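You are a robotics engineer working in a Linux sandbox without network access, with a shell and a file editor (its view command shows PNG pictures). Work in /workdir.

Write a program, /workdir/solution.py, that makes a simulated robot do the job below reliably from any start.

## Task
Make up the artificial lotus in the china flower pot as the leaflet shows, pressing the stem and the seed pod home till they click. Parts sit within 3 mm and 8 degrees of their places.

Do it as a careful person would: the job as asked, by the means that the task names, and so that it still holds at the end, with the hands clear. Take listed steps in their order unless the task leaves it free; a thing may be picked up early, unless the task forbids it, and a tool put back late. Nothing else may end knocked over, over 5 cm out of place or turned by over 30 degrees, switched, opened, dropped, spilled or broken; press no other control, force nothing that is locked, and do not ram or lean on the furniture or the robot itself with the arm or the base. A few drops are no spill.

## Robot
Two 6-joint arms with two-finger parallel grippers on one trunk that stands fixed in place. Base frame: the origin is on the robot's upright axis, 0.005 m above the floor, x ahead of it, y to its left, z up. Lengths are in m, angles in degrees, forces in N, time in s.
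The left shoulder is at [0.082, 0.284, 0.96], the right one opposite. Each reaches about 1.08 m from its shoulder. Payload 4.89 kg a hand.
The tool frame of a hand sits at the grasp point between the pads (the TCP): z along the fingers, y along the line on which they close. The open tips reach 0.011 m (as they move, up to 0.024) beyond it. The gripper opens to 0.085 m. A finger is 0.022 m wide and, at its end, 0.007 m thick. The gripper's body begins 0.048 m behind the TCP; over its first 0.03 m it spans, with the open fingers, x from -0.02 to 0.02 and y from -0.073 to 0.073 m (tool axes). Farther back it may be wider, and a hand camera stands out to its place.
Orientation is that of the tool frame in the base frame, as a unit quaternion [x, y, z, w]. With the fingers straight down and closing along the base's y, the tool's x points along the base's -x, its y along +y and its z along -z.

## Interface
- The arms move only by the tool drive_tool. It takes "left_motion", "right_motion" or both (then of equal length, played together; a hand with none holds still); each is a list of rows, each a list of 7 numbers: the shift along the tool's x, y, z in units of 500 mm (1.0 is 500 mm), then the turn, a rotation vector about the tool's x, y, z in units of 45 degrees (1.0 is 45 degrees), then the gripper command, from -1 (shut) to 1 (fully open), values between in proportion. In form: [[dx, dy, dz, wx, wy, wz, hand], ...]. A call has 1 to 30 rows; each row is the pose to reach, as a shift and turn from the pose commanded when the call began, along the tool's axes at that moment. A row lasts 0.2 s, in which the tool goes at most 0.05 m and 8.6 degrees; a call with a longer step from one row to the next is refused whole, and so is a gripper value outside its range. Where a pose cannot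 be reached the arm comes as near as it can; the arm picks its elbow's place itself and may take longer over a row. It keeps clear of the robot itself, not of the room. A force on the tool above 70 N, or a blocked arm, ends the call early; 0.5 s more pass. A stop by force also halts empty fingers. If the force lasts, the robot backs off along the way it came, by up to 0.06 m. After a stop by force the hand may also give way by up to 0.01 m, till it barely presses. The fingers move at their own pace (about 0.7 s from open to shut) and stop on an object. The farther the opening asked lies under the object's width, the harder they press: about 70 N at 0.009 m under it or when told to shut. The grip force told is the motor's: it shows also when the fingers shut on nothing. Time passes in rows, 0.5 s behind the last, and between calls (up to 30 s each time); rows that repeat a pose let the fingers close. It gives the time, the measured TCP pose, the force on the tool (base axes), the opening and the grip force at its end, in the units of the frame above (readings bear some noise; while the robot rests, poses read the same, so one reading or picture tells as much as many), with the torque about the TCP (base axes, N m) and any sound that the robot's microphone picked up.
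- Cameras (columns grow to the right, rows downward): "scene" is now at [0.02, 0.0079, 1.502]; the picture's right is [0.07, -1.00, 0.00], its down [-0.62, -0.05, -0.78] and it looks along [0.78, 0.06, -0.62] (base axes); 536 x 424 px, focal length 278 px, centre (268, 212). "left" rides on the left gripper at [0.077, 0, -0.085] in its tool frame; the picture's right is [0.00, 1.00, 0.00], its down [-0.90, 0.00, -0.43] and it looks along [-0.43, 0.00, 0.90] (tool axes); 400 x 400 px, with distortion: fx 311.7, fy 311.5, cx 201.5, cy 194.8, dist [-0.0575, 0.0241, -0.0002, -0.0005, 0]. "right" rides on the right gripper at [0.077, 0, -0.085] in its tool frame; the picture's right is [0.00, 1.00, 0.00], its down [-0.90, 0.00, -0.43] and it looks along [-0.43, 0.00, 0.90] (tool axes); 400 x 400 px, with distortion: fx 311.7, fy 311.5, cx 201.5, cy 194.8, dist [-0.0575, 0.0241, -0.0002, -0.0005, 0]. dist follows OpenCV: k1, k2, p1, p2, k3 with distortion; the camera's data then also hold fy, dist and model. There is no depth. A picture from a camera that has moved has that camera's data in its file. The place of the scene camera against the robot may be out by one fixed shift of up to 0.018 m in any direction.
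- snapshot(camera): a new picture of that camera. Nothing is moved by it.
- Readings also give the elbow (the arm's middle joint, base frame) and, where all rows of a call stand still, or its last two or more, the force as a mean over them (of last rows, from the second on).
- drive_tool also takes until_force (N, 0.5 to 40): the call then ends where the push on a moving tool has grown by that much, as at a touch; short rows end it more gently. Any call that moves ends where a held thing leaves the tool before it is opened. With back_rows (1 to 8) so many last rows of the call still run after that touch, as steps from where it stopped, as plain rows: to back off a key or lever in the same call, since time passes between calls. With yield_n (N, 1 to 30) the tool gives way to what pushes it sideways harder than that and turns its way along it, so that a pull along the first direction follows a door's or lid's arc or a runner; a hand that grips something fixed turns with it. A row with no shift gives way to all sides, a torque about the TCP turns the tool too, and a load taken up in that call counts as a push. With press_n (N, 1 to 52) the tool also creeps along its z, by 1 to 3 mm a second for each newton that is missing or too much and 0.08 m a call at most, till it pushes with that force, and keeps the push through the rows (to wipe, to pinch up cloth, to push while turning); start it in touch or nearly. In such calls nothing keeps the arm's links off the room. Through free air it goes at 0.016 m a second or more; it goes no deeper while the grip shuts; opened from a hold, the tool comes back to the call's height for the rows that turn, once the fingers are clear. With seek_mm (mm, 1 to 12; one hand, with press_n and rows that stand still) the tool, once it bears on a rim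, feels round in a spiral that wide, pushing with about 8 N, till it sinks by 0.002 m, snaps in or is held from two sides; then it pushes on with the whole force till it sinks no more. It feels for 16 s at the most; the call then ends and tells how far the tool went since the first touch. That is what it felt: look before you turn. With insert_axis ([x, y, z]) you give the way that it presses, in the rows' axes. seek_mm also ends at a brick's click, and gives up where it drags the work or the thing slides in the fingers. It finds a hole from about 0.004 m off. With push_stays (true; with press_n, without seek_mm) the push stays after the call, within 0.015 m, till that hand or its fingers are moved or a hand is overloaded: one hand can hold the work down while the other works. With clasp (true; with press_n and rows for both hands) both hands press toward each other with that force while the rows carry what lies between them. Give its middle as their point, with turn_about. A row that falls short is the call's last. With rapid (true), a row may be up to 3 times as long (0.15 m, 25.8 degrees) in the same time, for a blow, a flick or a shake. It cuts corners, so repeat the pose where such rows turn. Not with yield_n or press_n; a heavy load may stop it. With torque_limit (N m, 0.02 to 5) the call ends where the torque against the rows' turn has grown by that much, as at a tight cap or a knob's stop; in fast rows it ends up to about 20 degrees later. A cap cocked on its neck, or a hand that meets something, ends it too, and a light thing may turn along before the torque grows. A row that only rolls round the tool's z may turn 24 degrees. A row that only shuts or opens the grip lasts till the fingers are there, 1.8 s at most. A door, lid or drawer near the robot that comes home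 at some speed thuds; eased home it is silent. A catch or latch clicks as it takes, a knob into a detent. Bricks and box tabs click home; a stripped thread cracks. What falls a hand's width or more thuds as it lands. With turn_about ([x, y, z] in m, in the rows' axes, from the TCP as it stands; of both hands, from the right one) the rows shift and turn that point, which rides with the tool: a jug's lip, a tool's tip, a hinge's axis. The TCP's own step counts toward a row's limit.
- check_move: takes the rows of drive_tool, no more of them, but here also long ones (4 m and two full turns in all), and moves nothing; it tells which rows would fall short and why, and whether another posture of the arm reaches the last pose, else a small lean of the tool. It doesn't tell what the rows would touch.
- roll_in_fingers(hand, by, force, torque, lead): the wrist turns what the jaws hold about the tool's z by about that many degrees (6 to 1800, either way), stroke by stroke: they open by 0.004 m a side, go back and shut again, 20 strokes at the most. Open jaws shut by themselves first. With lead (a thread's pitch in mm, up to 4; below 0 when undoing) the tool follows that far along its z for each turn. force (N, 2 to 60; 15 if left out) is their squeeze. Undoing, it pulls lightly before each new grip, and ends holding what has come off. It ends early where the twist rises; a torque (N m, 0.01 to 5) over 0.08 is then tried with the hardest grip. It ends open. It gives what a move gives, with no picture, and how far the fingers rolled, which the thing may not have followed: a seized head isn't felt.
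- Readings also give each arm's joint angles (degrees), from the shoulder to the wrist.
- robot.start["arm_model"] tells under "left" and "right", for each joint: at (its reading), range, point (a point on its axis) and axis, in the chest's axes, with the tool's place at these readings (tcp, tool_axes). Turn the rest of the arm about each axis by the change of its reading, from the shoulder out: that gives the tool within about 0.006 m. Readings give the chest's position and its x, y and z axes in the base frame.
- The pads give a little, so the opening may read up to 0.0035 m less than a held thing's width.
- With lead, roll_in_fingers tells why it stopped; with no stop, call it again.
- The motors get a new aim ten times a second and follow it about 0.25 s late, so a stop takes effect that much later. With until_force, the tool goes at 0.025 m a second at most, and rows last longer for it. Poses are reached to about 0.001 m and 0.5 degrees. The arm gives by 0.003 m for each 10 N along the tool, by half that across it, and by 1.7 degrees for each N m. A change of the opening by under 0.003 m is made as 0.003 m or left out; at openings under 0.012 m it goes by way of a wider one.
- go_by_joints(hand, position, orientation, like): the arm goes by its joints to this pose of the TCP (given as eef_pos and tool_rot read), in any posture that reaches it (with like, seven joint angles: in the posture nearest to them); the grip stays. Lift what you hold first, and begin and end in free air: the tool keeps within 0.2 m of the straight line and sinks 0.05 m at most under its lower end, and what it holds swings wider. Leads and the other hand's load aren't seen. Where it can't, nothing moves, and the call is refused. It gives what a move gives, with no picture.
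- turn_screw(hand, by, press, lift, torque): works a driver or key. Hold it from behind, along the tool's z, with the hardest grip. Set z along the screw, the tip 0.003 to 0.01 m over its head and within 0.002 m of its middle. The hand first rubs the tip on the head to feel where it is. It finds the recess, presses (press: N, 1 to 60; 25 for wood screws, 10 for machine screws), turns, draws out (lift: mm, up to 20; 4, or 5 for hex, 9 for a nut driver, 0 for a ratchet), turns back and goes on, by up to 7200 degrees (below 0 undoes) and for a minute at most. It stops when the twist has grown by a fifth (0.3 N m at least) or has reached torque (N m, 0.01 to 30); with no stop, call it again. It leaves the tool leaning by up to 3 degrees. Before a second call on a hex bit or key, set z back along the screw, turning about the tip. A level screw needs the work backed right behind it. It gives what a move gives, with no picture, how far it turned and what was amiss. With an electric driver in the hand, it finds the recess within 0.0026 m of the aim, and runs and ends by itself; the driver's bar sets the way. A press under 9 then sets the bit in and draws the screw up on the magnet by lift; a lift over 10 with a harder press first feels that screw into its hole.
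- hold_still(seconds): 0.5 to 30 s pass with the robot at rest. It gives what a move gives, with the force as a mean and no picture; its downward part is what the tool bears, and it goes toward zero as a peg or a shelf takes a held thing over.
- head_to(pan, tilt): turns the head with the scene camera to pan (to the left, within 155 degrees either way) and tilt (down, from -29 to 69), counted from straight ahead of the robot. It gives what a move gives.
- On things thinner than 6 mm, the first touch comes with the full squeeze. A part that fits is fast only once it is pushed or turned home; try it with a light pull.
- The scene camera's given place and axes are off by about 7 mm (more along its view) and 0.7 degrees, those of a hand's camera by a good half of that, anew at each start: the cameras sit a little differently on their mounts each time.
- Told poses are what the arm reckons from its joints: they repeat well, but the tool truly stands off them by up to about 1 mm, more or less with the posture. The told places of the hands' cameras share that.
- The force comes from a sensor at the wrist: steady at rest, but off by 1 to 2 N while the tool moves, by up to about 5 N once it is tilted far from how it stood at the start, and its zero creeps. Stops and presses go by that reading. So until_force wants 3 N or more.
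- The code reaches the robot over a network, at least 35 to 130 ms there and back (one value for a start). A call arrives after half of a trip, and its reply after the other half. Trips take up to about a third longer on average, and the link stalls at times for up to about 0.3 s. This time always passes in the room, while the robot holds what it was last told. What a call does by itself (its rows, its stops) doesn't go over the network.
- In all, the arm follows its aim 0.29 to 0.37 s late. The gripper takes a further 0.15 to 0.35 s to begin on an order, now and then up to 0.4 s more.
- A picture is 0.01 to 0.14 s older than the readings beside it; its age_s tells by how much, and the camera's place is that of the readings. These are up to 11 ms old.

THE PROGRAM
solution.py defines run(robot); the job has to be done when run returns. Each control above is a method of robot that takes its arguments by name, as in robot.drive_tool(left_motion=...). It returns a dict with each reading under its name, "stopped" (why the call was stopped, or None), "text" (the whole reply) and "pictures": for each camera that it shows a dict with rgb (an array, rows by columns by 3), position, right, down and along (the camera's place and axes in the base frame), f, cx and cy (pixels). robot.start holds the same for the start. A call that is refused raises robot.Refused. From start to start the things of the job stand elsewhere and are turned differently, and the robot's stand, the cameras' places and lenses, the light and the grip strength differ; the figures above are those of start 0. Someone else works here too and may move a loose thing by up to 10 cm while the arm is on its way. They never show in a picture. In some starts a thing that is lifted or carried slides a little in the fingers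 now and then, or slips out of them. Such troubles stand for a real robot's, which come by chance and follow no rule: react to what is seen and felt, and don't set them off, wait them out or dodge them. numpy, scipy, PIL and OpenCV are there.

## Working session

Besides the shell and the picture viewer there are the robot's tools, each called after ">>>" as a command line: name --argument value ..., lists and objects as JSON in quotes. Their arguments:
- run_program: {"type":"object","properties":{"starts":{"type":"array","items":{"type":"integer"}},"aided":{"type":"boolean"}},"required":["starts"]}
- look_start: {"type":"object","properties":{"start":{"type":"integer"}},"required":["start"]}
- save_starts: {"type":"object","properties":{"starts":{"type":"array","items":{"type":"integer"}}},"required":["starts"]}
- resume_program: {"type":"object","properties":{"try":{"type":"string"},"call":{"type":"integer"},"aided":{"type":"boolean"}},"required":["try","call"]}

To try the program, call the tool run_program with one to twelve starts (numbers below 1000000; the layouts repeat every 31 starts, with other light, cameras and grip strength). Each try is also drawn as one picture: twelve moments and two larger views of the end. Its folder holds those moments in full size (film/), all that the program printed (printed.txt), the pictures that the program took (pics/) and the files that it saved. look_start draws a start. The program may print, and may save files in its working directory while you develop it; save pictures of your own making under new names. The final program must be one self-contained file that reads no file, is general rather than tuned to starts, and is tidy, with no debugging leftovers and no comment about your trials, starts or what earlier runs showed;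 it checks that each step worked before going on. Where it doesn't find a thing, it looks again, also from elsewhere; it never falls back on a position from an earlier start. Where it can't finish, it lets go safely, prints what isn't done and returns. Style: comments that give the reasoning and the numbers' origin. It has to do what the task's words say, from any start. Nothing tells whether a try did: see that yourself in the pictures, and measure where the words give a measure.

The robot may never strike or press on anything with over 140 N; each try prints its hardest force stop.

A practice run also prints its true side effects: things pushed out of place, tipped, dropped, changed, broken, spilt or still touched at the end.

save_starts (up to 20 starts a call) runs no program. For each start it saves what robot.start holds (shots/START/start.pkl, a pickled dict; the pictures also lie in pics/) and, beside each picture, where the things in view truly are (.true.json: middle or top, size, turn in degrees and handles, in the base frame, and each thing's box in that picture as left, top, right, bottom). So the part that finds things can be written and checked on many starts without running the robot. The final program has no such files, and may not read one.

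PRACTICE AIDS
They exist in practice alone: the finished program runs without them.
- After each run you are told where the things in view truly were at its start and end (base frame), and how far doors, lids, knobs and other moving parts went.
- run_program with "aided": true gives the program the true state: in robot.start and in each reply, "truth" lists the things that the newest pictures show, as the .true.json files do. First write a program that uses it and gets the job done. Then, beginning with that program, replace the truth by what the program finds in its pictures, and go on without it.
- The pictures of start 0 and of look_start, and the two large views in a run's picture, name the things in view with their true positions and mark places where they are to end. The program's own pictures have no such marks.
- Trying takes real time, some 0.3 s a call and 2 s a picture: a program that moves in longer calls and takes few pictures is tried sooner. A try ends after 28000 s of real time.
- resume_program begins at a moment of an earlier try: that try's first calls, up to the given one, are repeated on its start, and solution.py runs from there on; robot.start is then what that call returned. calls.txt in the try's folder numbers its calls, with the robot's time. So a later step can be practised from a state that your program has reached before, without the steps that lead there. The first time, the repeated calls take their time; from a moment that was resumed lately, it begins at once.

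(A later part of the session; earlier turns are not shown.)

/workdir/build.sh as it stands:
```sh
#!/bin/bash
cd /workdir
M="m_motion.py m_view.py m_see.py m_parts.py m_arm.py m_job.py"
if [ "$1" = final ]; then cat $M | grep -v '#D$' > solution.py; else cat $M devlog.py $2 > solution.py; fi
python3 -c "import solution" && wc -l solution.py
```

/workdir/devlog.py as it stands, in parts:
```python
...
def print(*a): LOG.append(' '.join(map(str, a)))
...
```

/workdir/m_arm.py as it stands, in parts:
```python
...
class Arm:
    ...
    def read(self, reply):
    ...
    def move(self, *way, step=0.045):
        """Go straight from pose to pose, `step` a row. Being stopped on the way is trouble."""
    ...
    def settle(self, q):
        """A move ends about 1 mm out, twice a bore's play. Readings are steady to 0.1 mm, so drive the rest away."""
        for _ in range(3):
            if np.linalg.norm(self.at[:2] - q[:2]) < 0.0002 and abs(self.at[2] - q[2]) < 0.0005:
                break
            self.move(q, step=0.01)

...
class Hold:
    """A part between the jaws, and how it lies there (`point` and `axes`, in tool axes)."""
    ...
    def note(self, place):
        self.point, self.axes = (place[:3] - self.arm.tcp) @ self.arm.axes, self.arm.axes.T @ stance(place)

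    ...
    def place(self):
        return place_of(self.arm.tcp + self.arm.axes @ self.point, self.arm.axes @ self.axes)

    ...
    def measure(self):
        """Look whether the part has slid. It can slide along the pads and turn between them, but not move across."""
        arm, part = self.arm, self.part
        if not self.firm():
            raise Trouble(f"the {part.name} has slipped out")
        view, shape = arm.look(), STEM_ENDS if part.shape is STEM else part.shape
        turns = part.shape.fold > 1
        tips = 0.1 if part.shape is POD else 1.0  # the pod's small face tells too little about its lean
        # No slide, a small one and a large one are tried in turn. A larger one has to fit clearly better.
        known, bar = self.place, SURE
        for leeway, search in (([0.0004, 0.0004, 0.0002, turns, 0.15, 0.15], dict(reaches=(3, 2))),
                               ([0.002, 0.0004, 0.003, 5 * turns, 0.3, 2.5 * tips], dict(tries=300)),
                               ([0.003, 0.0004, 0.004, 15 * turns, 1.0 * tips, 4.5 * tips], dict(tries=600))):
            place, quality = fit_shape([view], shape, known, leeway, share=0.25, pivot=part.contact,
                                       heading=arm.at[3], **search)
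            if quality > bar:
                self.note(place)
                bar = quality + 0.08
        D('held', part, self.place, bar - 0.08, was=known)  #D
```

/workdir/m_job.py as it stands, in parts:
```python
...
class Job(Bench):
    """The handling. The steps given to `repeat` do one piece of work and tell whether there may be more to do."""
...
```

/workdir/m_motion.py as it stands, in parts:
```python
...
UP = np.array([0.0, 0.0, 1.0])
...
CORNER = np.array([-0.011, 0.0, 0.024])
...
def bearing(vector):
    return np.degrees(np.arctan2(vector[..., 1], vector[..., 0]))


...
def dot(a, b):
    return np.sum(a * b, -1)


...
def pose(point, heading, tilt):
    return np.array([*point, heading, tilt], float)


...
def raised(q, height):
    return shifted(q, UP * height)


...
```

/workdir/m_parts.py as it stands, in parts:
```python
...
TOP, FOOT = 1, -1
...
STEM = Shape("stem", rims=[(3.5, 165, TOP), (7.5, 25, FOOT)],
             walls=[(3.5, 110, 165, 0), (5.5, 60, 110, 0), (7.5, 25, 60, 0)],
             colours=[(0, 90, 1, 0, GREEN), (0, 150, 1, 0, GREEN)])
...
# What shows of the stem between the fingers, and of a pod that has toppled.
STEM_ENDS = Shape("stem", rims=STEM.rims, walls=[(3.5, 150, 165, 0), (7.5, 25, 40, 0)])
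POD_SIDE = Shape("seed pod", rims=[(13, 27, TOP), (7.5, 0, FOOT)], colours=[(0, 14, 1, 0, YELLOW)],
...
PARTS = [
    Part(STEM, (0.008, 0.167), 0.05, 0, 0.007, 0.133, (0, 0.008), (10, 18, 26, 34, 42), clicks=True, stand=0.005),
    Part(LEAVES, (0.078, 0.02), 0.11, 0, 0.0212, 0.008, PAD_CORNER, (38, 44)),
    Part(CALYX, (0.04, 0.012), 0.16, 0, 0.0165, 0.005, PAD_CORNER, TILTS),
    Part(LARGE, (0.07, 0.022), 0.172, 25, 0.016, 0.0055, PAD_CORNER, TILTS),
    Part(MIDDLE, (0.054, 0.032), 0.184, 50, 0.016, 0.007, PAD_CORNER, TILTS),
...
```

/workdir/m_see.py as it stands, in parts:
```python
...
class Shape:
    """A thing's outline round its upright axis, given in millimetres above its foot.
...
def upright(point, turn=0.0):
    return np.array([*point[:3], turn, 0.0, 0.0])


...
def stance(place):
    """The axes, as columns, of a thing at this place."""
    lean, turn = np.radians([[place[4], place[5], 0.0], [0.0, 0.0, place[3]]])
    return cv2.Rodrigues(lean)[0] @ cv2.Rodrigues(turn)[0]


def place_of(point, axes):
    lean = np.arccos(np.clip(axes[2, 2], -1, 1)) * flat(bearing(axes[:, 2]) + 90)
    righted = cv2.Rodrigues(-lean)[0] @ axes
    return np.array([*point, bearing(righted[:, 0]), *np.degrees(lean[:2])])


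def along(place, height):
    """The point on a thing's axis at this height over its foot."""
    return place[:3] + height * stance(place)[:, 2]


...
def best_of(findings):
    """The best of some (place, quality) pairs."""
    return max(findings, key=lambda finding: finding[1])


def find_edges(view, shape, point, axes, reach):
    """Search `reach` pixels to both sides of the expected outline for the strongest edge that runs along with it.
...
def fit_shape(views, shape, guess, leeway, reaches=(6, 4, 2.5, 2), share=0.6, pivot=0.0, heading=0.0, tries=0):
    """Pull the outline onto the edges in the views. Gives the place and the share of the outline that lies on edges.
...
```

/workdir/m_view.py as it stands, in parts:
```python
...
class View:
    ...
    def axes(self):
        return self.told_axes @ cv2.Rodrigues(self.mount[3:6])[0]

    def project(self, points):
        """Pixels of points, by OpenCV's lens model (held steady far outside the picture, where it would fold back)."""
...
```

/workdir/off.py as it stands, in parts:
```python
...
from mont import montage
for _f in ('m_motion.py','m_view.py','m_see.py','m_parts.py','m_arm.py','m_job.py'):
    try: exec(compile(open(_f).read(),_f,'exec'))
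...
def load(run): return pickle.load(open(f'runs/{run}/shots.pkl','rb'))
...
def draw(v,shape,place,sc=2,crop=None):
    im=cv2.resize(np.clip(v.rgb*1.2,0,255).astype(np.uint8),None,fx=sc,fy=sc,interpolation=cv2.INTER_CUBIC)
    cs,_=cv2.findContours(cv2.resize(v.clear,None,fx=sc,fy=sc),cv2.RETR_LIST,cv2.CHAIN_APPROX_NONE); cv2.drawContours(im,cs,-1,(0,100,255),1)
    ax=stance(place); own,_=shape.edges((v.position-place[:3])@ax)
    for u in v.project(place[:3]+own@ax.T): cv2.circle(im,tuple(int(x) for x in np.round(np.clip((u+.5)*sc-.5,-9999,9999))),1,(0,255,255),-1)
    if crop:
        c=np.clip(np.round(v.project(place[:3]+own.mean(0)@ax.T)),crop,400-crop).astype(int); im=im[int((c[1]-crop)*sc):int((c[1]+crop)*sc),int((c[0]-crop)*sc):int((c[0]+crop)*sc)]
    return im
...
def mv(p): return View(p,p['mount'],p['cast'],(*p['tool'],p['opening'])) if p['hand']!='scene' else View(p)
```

View /workdir/v/a.png

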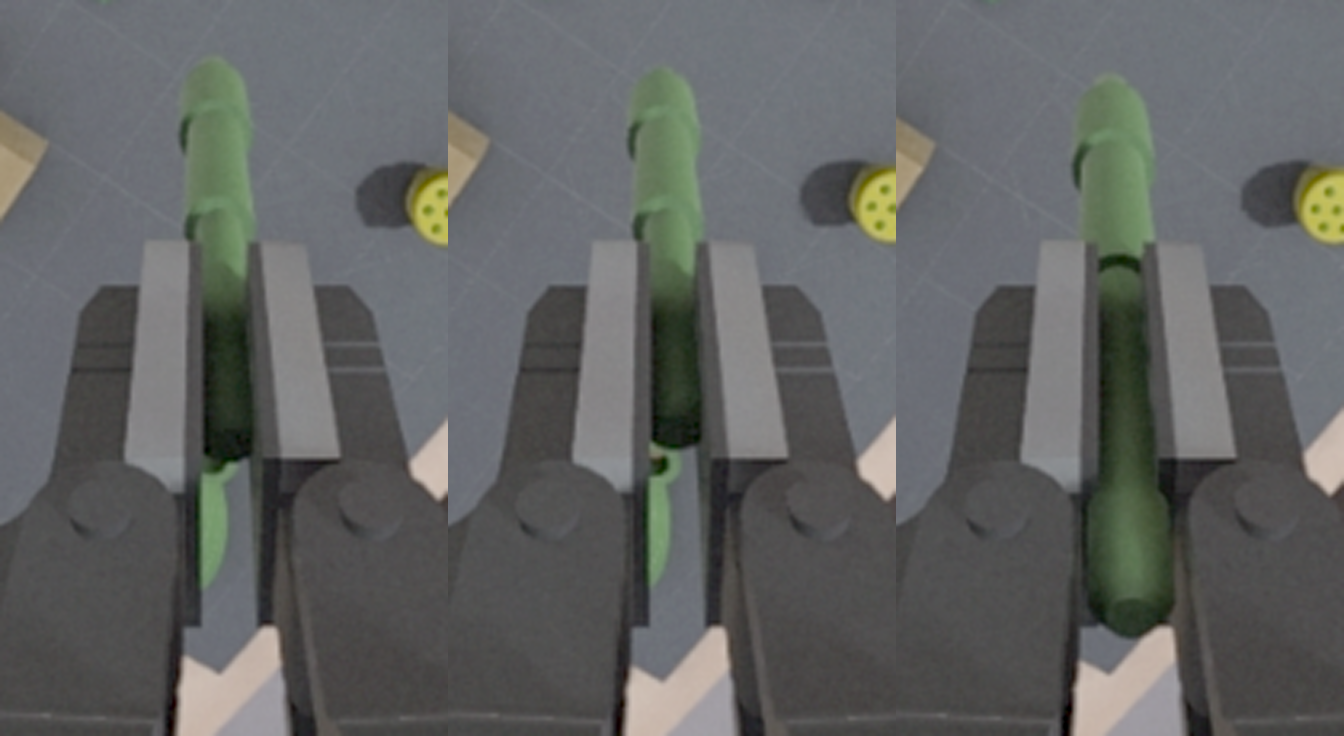

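```bash
cd /workdir; cat > t42.py <<'E'
from off import *
import json,glob
S=load('049_start79'); p=[q for q in S if q['name'].startswith('measure')][0]
def hold_of(p,part=PARTS[0]):
    class A: pass
    a=A(); a.tcp,a.axes=p['tool']; a.opening=p['opening']; a.squeeze=20; a.clicks=0
    a.at=pose(a.tcp+a.axes@CORNER,bearing(a.axes[:,1])+90,np.degrees(np.arctan2(a.axes[2,0],-a.axes[2,2]))); a.look=lambda:mv(p)
    return Hold(a,part,upright(a.tcp+a.axes@part.pad-UP*part.contact),part.width)
P=[p]+[dict(p,rgb=cv2.imread(f'runs/048_start79/pics/{n}_left.png')[...,::-1].copy()) for n in ('087','177')]
SH={'ends':STEM_ENDS,'sh':Shape("stem", rims=[*STEM.rims,(5.5,110,FOOT),(7.5,60,FOOT)], walls=[(3.5, 150, 165, 0), (7.5, 25, 60, 0),(5.5,65,95,0)])}
if __name__=='__main__':
  ims=[]
  for q in P:
    h=hold_of(q); v=mv(q)
    for k,sh in SH.items():
        R=[fit_shape([v],sh,h.place-[0,0,d,0,0,0],[0.002, 0.0004, 0.003, 0, 0.3, 2.5],share=.25,pivot=.133+d,heading=h.arm.at[3],tries=100) for d in np.arange(0,.037,.006)]
        print(k,' '.join(f"{(h.place[2]-r[0][2])*1000:.0f}:{r[1]:.2f}" for r in R))
        b=best_of(R)[0]; ims.append((255*(draw(v,sh,b,3)[480:1170,530:740]/255)**.6).astype(np.uint8))
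  cv2.imwrite('v/a.png',np.hstack(ims)[...,::-1])
E
python3 t42.py; grep -h "held stem" runs/0[234]*/log.txt | awk '{print $4,$5,$6,$8,$9,$11,"|",$13,$14,$15}' | sort -k6 | head -12
```

```text
ends 3:0.79 5:0.78 9:0.77 12:0.74 21:0.74 28:0.65 34:0.55
sh 0:0.71 6:0.73 8:0.71 12:0.62 20:0.52 31:0.41 43:0.30
ends -1:0.50 13:0.71 15:0.70 22:0.74 27:0.84 30:0.83 33:0.81
sh 8:0.56 12:0.67 18:0.71 24:0.78 25:0.80 26:0.79 33:0.71
ends 3:0.44 11:0.66 15:0.65 23:0.79 25:0.88 28:0.89 31:0.80
sh 7:0.57 12:0.66 18:0.70 24:0.75 25:0.76 27:0.77 28:0.77
[4.7 26.9 -10.1 0.4 0.2] q0.42 | [4.7 26.9 -10.1
[-10.8 -2.6 3.1 -0.7 4.0] q0.62 | [0.6 -0.1 1.5
[2.4 6.3 -5.1 -4.2 0.2] q0.66 | [2.7 14.8 -1.2
[-2.7 -6.5 2.3 -3.3 0.9] q0.69 | [-1.0 0.8 1.4
[-0.7 0.3 -0.2 0.1 0.5] q0.70 | [-0.4 0.1 -0.2
[-4.6 -24.8 5.2 -10.2 1.8] q0.74 | [-0.8 -0.4 1.6
[-6.5 -27.1 4.4 -11.2 2.5] q0.75 | [-1.7 0.7 1.5
[-4.1 -24.1 4.6 -9.7 1.3] q0.76 | [-0.3 0.8 1.3
[0.2 0.2 -0.5 -0.4 -0.0] q0.78 | [0.6 0.2 0.2
[-0.3 -0.2 -0.8 -0.0 0.0] q0.80 | [-0.2 -0.2 -0.8
[0.4 -0.4 0.3 -0.2 -0.6] q0.80 | [-0.2 -0.8 0.2
[-0.8 -0.8 0.6 -0.6 0.5] q0.80 | [-0.4 -0.5 0.8
```

View /workdir/v/a.png

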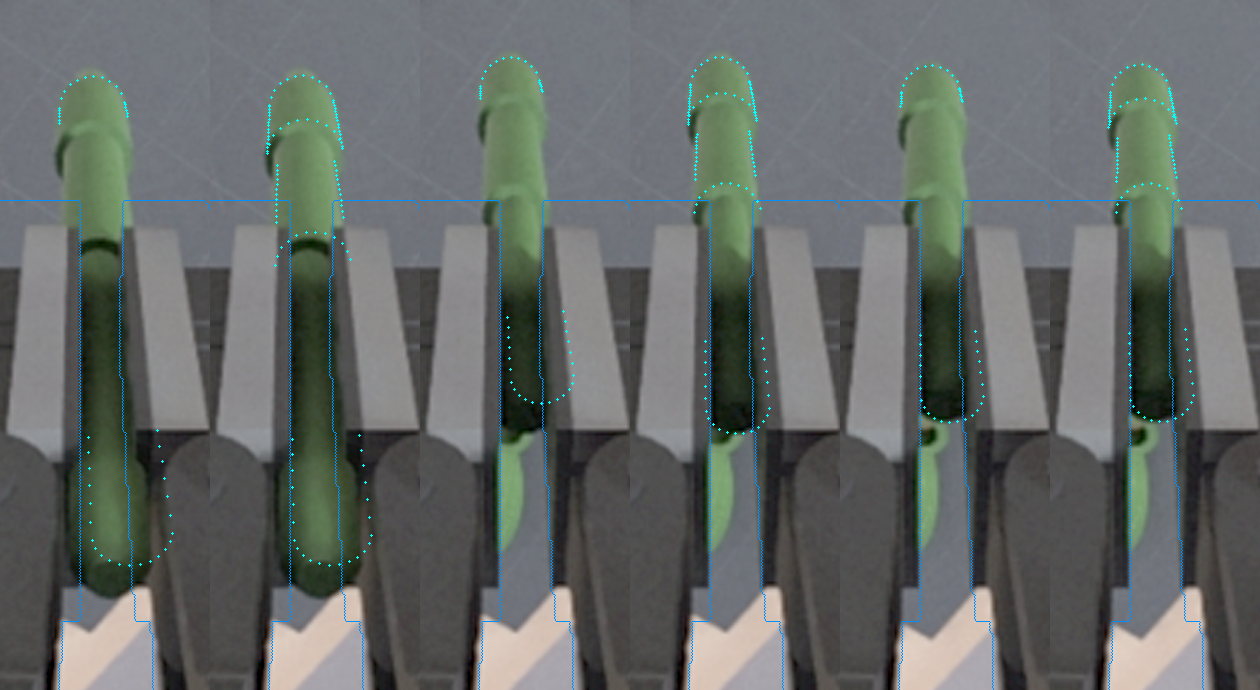

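```bash
cd /workdir && grep "held stem" runs/0[1234]*/log.txt | sed 's/[][]//g' | awk '{ if ($4*$4+$5*$5+$6*$6>9 || $8*$8+$9*$9>4 || $13*$13+$14*$14+$15*$15>9) print }' | sed 's#runs/##; s#/log.txt##' | cut -c1-150; grep -l "held stem" runs/0[1234]*/log.txt | wc -l; for f in runs/0[234]*/log.txt; do awk -v f=$f '/held stem/{s=1} s&&/down/{n++; h=h" "$NF} /CHECK stem/{exit} END{if(n>1)print f,n,substr(h,1,80)}' $f; done
```

```text
018_start12:73/31 held stem -2.9 3.4 0.4 0.0 1.7 0.9 t0 q0.56 was -0.4 -1.0 -0.3 0.0 0.2 -0.1 t0 calm=0.40
018_start13:73/31 held stem 3.1 -0.6 0.9 0.0 -0.1 -1.2 t0 q0.53 was 0.3 0.3 -0.5 0.0 0.3 -0.4 t0 calm=0.20
018_start14:72/31 held stem -12.4 -3.0 -0.7 0.0 -1.5 5.1 t0 q0.81 was -0.0 -0.5 -0.1 0.0 -0.1 0.0 t0 calm=0.50
018_start14:80/32 held stem -5.4 -0.3 -1.0 0.0 -0.0 0.3 t5 q0.76 was -5.4 0.2 -1.3 0.0 0.2 0.5 t5 calm=0.73
018_start14:88/33 held stem -5.0 0.4 -1.8 0.0 0.2 0.3 t5 q0.76 was -5.0 0.3 -1.3 0.0 0.3 0.4 t5 calm=0.76
018_start14:96/34 held stem -5.0 -0.5 -1.2 0.0 -0.0 0.3 t5 q0.65 was -4.9 -0.1 -1.3 0.0 0.2 0.4 t5 calm=0.62
018_start14:104/35 held stem -4.7 -0.5 -1.4 0.0 -0.0 -0.1 t5 q0.76 was -4.8 -0.6 -1.2 0.0 -0.0 0.1 t5 calm=0.68
018_start14:112/36 held stem -4.9 -0.7 -2.3 0.0 -0.4 0.0 t5 q0.79 was -4.8 -0.8 -1.7 0.0 -0.5 0.0 t5 calm=0.74
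018_start14:120/37 held stem -5.7 -0.9 -2.0 0.0 -0.1 0.2 t5 q0.82 was -5.1 -0.7 -1.4 0.0 -0.3 -0.0 t5 calm=0.73
018_start14:128/38 held stem -5.4 0.3 -3.1 0.0 0.1 -0.2 t5 q0.79 was -5.9 0.4 -2.3 0.0 0.3 0.1 t5 calm=0.73
018_start14:135/39 held stem -5.1 -0.2 -2.3 0.0 0.2 -0.1 t5 q0.76 was -5.2 0.3 -2.2 0.0 0.3 0.2 t5 calm=0.67
018_start14:143/40 held stem -5.0 -0.6 -2.5 0.0 -0.1 0.2 t5 q0.65 was -5.3 -1.2 -2.1 0.0 -0.2 0.2 t5 calm=0.64
018_start14:151/41 held stem -5.5 -0.4 -2.4 0.0 -0.2 0.3 t5 q0.79 was -5.7 -0.9 -2.3 0.0 -0.2 0.3 t5 calm=0.76
018_start14:161/42 held stem 5.6 1.2 -3.2 0.0 1.0 -4.2 t5 q0.87 was -4.7 -1.0 -1.7 0.0 0.0 -0.3 t5 calm=0.67
018_start17:71/31 held stem -9.2 7.5 0.0 0.0 3.8 3.6 t0 q0.54 was -0.6 -0.7 -0.2 0.0 -0.1 -0.0 t0 calm=0.53
025_start36:63/28 held stem -0.4 1.3 -3.2 0.0 1.0 -0.2 t1 q0.93 was 0.4 0.4 -0.4 0.0 0.2 -0.7 t1 calm=0.87
031_start31:85/31 held stem -4.6 -24.8 5.2 0.0 -10.2 1.8 t0 q0.74 was -0.8 -0.4 1.6 0.0 -0.3 0.2 t0
031_start31:181/38 held stem -4.1 -24.1 4.6 0.0 -9.7 1.3 t0 q0.76 was -0.3 0.8 1.3 0.0 0.4 -0.2 t0
031_start31:294/48 held stem -2.7 -6.5 2.3 0.0 -3.3 0.9 t0 q0.69 was -1.0 0.8 1.4 0.0 0.1 -0.2 t0
031_start31:404/56 held stem 2.4 6.3 -5.1 0.0 -4.2 0.2 t16 q0.66 was 2.7 14.8 -1.2 0.0 0.2 0.1 t16
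031_start31:516/63 held stem 4.7 26.9 -10.1 0.0 0.4 0.2 t32 q0.42 was 4.7 26.9 -10.1 0.0 0.4 0.2 t32
031_start31:552/70 held stem -6.5 -27.1 4.4 0.0 -11.2 2.5 t1 q0.75 was -1.7 0.7 1.5 0.0 0.1 0.5 t1
031_start31:656/77 held stem -3.8 -12.4 1.5 0.0 -7.1 1.4 t7 q0.87 was 0.3 5.1 3.0 0.0 0.0 -0.5 t7
036_start41:70/29 held stem -1.8 0.4 -3.1 0.0 0.3 1.2 t0 q0.82 was -0.5 -0.2 -0.9 0.0 -0.2 0.5 t0
036_start42:70/29 held stem -0.4 -0.2 -3.0 0.0 0.0 1.0 t0 q0.81 was 0.3 0.3 -0.9 0.0 -0.1 0.2 t0
037_start45:106/41 held stem -10.8 -2.6 3.1 0.0 -0.7 4.0 t0 q0.62 was 0.6 -0.1 1.5 0.0 0.3 -0.2 t0
76
```

```bash
cd /workdir && cat > t43.py <<'E'
from t42 import *
import os
if not os.path.exists('stems.pkl'):
    L=[]
    for d in sorted(glob.glob('runs/036*')+glob.glob('runs/040*')+glob.glob('runs/047*')):
        try: L.append([q for q in load(d[5:]) if q['name'].startswith('measure')][0])
        except Exception as e: pass
    pickle.dump(L,open('stems.pkl','wb'))
L=[q for q in pickle.load(open('stems.pkl','rb')) if q['opening']<.009]
if __name__=='__main__':
  H=[(mv(q),hold_of(q)) for q in L]; print(len(L),[round(h.arm.at[4]) for v,h in H])
  PL=[fit_shape([v],STEM_ENDS,h.place,[0.0004, 0.0004, 0.0002, 0, 0.15, 0.15],(3,2),share=.25,pivot=.133,heading=h.arm.at[3])[0] for v,h in H]
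  def hits(sh):
    o=[];n=0
    for (v,h),pl in zip(H,PL):
        own,pix,nor,seen=find_edges(v,sh,pl[:3],stance(pl),2); n+=seen.sum()
        o+=list(dot(v.project(pl[:3]+own@stance(pl).T)-pix,nor))
    return np.sum(np.abs(o)<.9)/max(n,1), n/len(H)
  for r,zs,side in ((7.5,range(19,32,2),FOOT),(7.5,range(56,72,2),FOOT),(5.5,range(56,72,2),FOOT),(5.5,range(106,118),FOOT),(3.5,range(106,118),FOOT),(3.5,range(160,172),TOP)):
    print('rim',r,' '.join(f"{z}:{hits(Shape('s',rims=[(r,z,side)]))[0]:.2f}" for z in zs))
  for rs,a,b in (((7,7.25,7.5,7.75,8),25,45),((7,7.25,7.5,7.75,8),45,60),((5,5.25,5.5,5.75,6),70,100)):
    print('wall',a,b,' '.join(f"{r}:{hits(Shape('s',walls=[(r,a,b,0)]))[0]:.2f}" for r in rs))
  ims=[(255*(draw(v,STEM_ENDS,pl,4)[680:1560,740:940]/255)**.7).astype(np.uint8) for (v,h),pl in list(zip(H,PL))[::4]]
  cv2.imwrite('v/a.png',np.hstack(ims)[...,::-1])
E
python3 t43.py
```

```text
29 [10, 10, 10, 10, 10, 10, 10, 10, 11, 10, 10, 10, 10, 10, 10, 10, 10, 10, 10, 10, 10, 10, 10, 10, 10, 10, 10, 10, 10]
rim 7.5 19:0.40 21:0.61 23:0.85 25:0.83 27:0.73 29:0.57 31:0.41
rim 7.5 56:0.38 58:0.58 60:0.62 62:0.47 64:0.34 66:0.43 68:0.42 70:0.22
rim 5.5 56:0.16 58:0.30 60:0.47 62:0.39 64:0.17 66:0.13 68:0.12 70:0.11
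rim 5.5 106:0.01 107:0.01 108:0.00 109:0.07 110:0.77 111:0.72 112:0.15 113:0.10 114:0.62 115:0.65 116:0.22 117:0.04
rim 3.5 106:0.63 107:0.14 108:0.08 109:0.48 110:0.66 111:0.33 112:0.05 113:0.05 114:0.04 115:0.02 116:0.04 117:0.16
rim 3.5 160:0.20 161:0.39 162:0.08 163:0.04 164:0.05 165:0.73 166:0.03 167:0.07 168:0.06 169:0.03 170:0.05 171:0.07
wall 25 45 7:0.85 7.25:0.99 7.5:0.99 7.75:0.93 8:0.51
wall 45 60 7:0.82 7.25:0.97 7.5:0.91 7.75:0.68 8:0.32
wall 70 100 5:0.33 5.25:0.51 5.5:0.60 5.75:0.61 6:0.41
```

View /workdir/v/a.png

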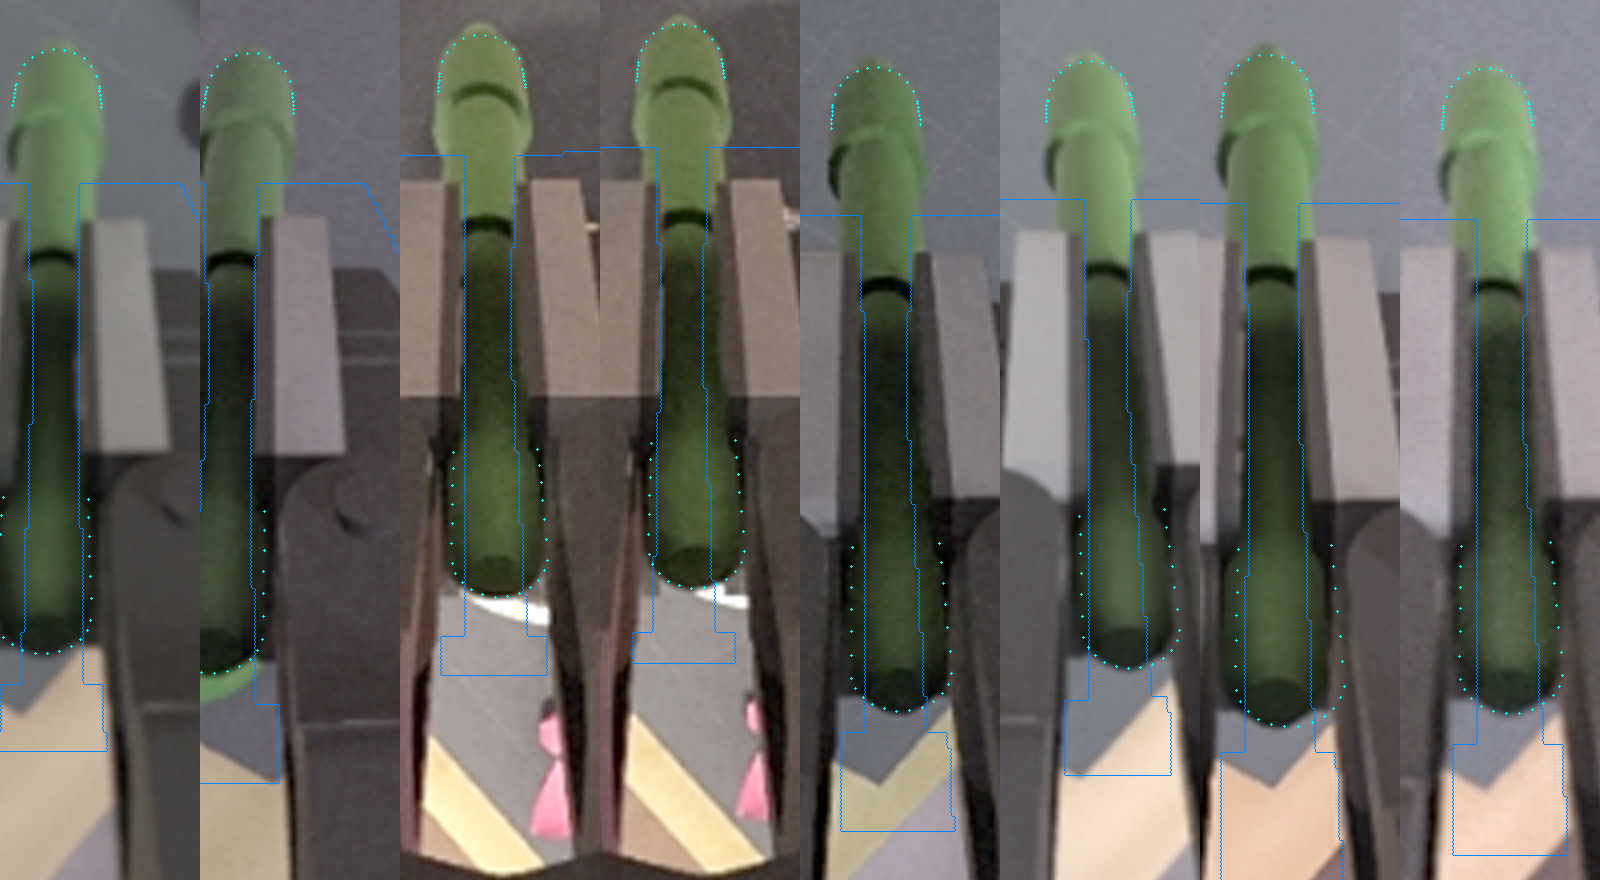

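```bash
cd /workdir && python3 - <<'E'
s=open('m_parts.py').read()
s=s.replace('''STEM_ENDS = Shape("stem", rims=STEM.rims, walls=[(3.5, 150, 165, 0), (7.5, 25, 40, 0)])''','''STEM_HELD = Shape("stem", rims=[*STEM.rims, (7.5, 60, FOOT), (5.5, 110, FOOT), (3.5, 110, FOOT)],
                  walls=[(7.5, 25, 40, 0)])''')
open('m_parts.py','w').write(s)
s=open('m_arm.py').read()
s=s.replace('STEM_ENDS','STEM_HELD')
s=s.replace('''        # No slide, a small one and a large one''','''        sinks = 0.015 if part.shape is STEM else 0.004  # only the stem can slide far without falling out
        # No slide, a small one and a large one''').replace("([0.003, 0.0004, 0.004, 15 * turns","([0.003, 0.0004, sinks, 15 * turns")
open('m_arm.py','w').write(s)
E
sed -i "s/^SH=.*/STEM_ENDS=Shape('stem', rims=STEM.rims, walls=[(3.5, 150, 165, 0), (7.5, 25, 40, 0)])/" t42.py
cat > t44.py <<'E'
from t43 import *
import off
from multiprocessing import Pool
Q=[]; off.D=lambda m,p,pl,q,**k: Q.append(q)
def one(a):
    i,dz,rot=a; q=L[i]; h=hold_of(q); v=mv(q)
    pl=fit_shape([v],STEM_HELD,h.place,[0.0004, 0.0004, 0.0005, 0, 0.15, 0.15],share=.25,pivot=.133,heading=h.arm.at[3])[0]
    R=cv2.Rodrigues(h.arm.axes[:,1]*np.radians(rot))[0]; c=along(h.place,.133)
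    h.note(place_of(c-R@UP*(.133-dz),R)); h.measure(); e=(h.place-pl)[:3]*1000
    return np.hypot(*e[:2]),e[2],Q[-1]
if __name__=='__main__':
  for q in P:
    h=hold_of(q); k=h.place; h.measure(); print((h.place-k)*[1000,1000,1000,1,1,1],Q[-1])
  with Pool(2) as p:
    for dz,rot in ((0,0),(.008,0),(-.02,0),(0,4),(.01,-4)):
        R=np.array(p.map(one,[(i,dz,rot) for i in range(len(L))])); print(dz,rot,'xy',np.sort(R[:,0])[[14,-4,-3,-2,-1]],'z',np.sort(abs(R[:,1]))[[14,-3,-2,-1]],'q',np.sort(R[:,2])[[0,1,14]])
E
time OMP_NUM_THREADS=1 python3 t44.py
```

```text
[ 1.2  -0.95  0.24  0.   -0.36 -0.04] 0.7774053759940664
[  0.28  -0.07 -25.34   0.    -0.43  -0.08] 0.688182642641668
[ -1.67   1.99 -24.46  -0.     0.85   1.08] 0.655913006131954
0 0 xy [0.05 0.11 0.57 0.64 0.7 ] z [0.21 0.62 0.92 1.22] q [0.7  0.73 0.8 ]
0.008 0 xy [0.11 0.49 0.55 0.58 0.89] z [0.63 1.61 1.87 5.68] q [0.72 0.75 0.8 ]
-0.02 0 xy [0.25 2.31 2.34 2.48 3.13] z [ 1.04 14.44 14.63 14.86] q [0.68 0.69 0.8 ]
0 4 xy [0.19 0.37 0.61 0.7  0.8 ] z [0.68 1.38 1.39 1.43] q [0.75 0.76 0.81]
0.01 -4 xy [0.14 0.44 0.47 0.49 0.51] z [1.16 2.02 2.31 2.41] q [0.68 0.7  0.78]
real	1m18.471s
user	2m18.391s
sys	0m0.671s
```

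```bash
cd /workdir && cat > ex14.py <<'E'

_grasp = Job.grasp
def _g(self, arm, part, place, width, grip):
    if part.shape is STEM and part not in self.handled:
        arm.move(raised(arm.at, .025), step=.008); arm.settle(raised(grip, .025))
        _grasp(self, arm, part, place + [0, 0, .025, 0, 0, 0], width, raised(grip, .025)); self.places[part] = place
    else: _grasp(self, arm, part, place, width, grip)
Job.grasp = _g
E
./build.sh dev ex14.py
```

```text
1807 solution.py
```

>>> run_program --starts '[79,76]' --aided true

```text
start 79: the program ran to its end; ended at 606 s after 353 calls; force stops 0; side effects: none; picture: runs/050_start79/film.png
truly, at the start (base frame, m): china flower pot middle [0.826, 0.079, 0.79], turned -83.0 degrees; leaf collar middle [0.739, 0.34, 0.762], turned -75.0 degrees; lotus calyx middle [0.917, 0.197, 0.758], turned -83.0 degrees; large petal ring middle [0.922, -0.172, 0.764], turned -83.0 degrees; middle petal ring middle [0.79, -0.079, 0.769], turned -83.0 degrees; small petal ring middle [0.948, -0.017, 0.77], turned -83.0 degrees; lotus stem middle [0.889, 0.308, 0.841], turned -83.0 degrees; lotus seed pod middle [0.751, 0.201, 0.766], turned -83.0 degrees
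truly, at the end (base frame, m): china flower pot middle [0.826, 0.079, 0.79], turned -83.0 degrees; leaf collar middle [0.826, 0.079, 0.872], turned -83.0 degrees; large petal ring middle [0.825, 0.079, 0.936], turned -103.0 degrees; middle petal ring middle [0.826, 0.076, 0.952], turned -84.0 degrees; small petal ring middle [0.827, 0.079, 0.965], turned -68.0 degrees; lotus stem middle [0.826, 0.079, 0.886], turned -89.0 degrees; lotus seed pod middle [0.826, 0.079, 0.975], turned -83.0 degrees
END stem:1.0/-6 leaf :1.0/0 calyx:1.1/0 large:1.0/0 middl:0.5/0 small:1.0/0 seed :1.0/0 NOTES ['heard: thud', '73 the held thing left the tool; the comman']

start 76: the program ran to its end; ended at 583 s after 347 calls; force stops 0; side effects: none; picture: runs/050_start76/film.png
truly, at the start (base frame, m): china flower pot middle [0.583, -0.441, 0.791], turned -127.0 degrees; leaf collar middle [0.703, -0.194, 0.763], turned -119.0 degrees; lotus calyx middle [0.731, -0.421, 0.759], turned -127.0 degrees; large petal ring middle [0.477, -0.687, 0.765], turned -127.0 degrees; middle petal ring middle [0.446, -0.529, 0.769], turned -127.0 degrees; small petal ring middle [0.603, -0.596, 0.771], turned -127.0 degrees; lotus stem middle [0.788, -0.321, 0.842], turned -127.0 degrees; lotus seed pod middle [0.614, -0.302, 0.767], turned -127.0 degrees; dark grey work board middle [0.599, -0.454, 0.764], turned -127.0 degrees
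truly, at the end (base frame, m): china flower pot middle [0.583, -0.441, 0.791], turned -127.0 degrees; leaf collar middle [0.583, -0.441, 0.873], turned -127.0 degrees; large petal ring middle [0.583, -0.441, 0.936], turned -147.0 degrees; middle petal ring middle [0.582, -0.444, 0.953], turned -128.0 degrees; small petal ring middle [0.583, -0.442, 0.966], turned -112.0 degrees; lotus stem middle [0.583, -0.441, 0.887], turned -127.0 degrees; lotus seed pod middle [0.583, -0.441, 0.976], turned -128.0 degrees; dark grey work board middle [0.599, -0.454, 0.764], turned -127.0 degrees; lotus leaflet middle [0.796, -0.68, 0.877], turned -128.0 degrees
END stem:0.0/0 leaf :0.0/0 calyx:1.3/0 large:0.0/0 middl:1.1/0 small:1.0/0 seed :1.0/-1 NOTES []
```

```bash
cd /workdir && for n in 79 76; do awk '/grip stem/{s=1} s{print} /plan leaf/{exit}' runs/050_start$n/log.txt | cut -c1-170; echo; done; grep -n "^7[0-3] " runs/050_start79/forces.txt
```

```text
71/28 grip stem [0.3 1.5 25.5 0.0 0.0 0.0] t0 q0.00  o=6.90 sq=95.10 off=[-0.1 0.5 0.4]
  !! 73 heard: thud
  !! 73 stopped in row 5 (left hand): the held thing left the tool; the commanded pose is now the measured one
Looking again: stopped in row 5 (left hand): the held thing left the tool; the commanded pose is now the measured one.
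81/31 CHECK stem [-26.3 -116.3 55.2 0.0 0.0 0.0] t63 q0.12  off=[0.8 1.4 -0.0] turn=0.27
83/32 rests    q0=[3.3 3.2 8.3]
83/32 found stem [20.3 77.3 16.6 0.0 74.9 -15.7] t63 q0.83 
83/32 turn over stem    hand=left ease=0.50 grip=[-103.1 -16.0] down=[-103.1 60.5] to=[-0.7 -1.8 16.4]
89/35 rests    q0=[0.9 1.1 8.9]
89/35 hover stem [22.3 72.5 9.0 0.0 60.5 -18.5] t63 q0.89 
94/35 grip stem [22.3 72.5 9.0 0.0 60.5 -18.5] t63 q0.00  o=6.90 sq=94.70 off=[0.4 0.1 -0.6]
100/35 down    h=0.36
108/38 CHECK stem [0.8 1.0 0.0 0.0 0.0 0.0] t0 q0.91  off=[-0.2 -0.3 0.9] turn=-8.87
108/38 plan leaf collar    hand=left ease=0.54 turn=30.00 tilt=38.00 swing=-7.97

70/28 grip stem [-0.4 -0.1 23.9 0.0 0.0 0.0] t0 q0.00  o=6.90 sq=91.30 off=[-0.1 -0.7 0.2]
73/29 held stem [-0.6 0.2 0.1 0.0 0.3 0.4] t0 q0.80 was [-0.4 -0.0 23.3 0.0 0.4 0.2] t0
75/30 scene    best=0.99 here=0.99
80/30 down    h=2.21
83/30 pressed    clicks=1 h=[-0.2 0.5 -1.1] f=[-0.7 0.4 19.2]
92/33 CHECK stem [-0.4 0.0 -0.9 0.0 0.0 0.0] t0 q0.93  off=[0.3 -0.1 -0.5] turn=2.36
92/33 plan leaf collar    hand=right ease=0.52 turn=65.00 tilt=38.00 swing=-7.84

42:70 _g/settle/move at=[884.1 315.9 897.9] f=[-0.1 -0.9 0.1] m=[14.0 0.0 0.0] o=20.7 
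43:71 pick/_g/grasp/set_jaws at=[883.9 316.0 898.3] f=[0.1 -0.8 0.5] m=[11.0 1.0 -1.0] o=6.9 
44:72 fit/take/move at=[883.7 316.1 984.7] f=[0.1 -1.2 -0.3] m=[15.0 1.0 -1.0] o=6.9 
45:73 carry/go/move at=[855.1 211.6 999.1] f=[0.2 -0.3 0.1] m=[3.0 3.0 -1.0] o=0.0 STOP
```

```bash
cd /workdir; ./build.sh final; awk 'length>120' solution.py; cp solution.py bak/final_051.py
```

```text
1705 solution.py
```

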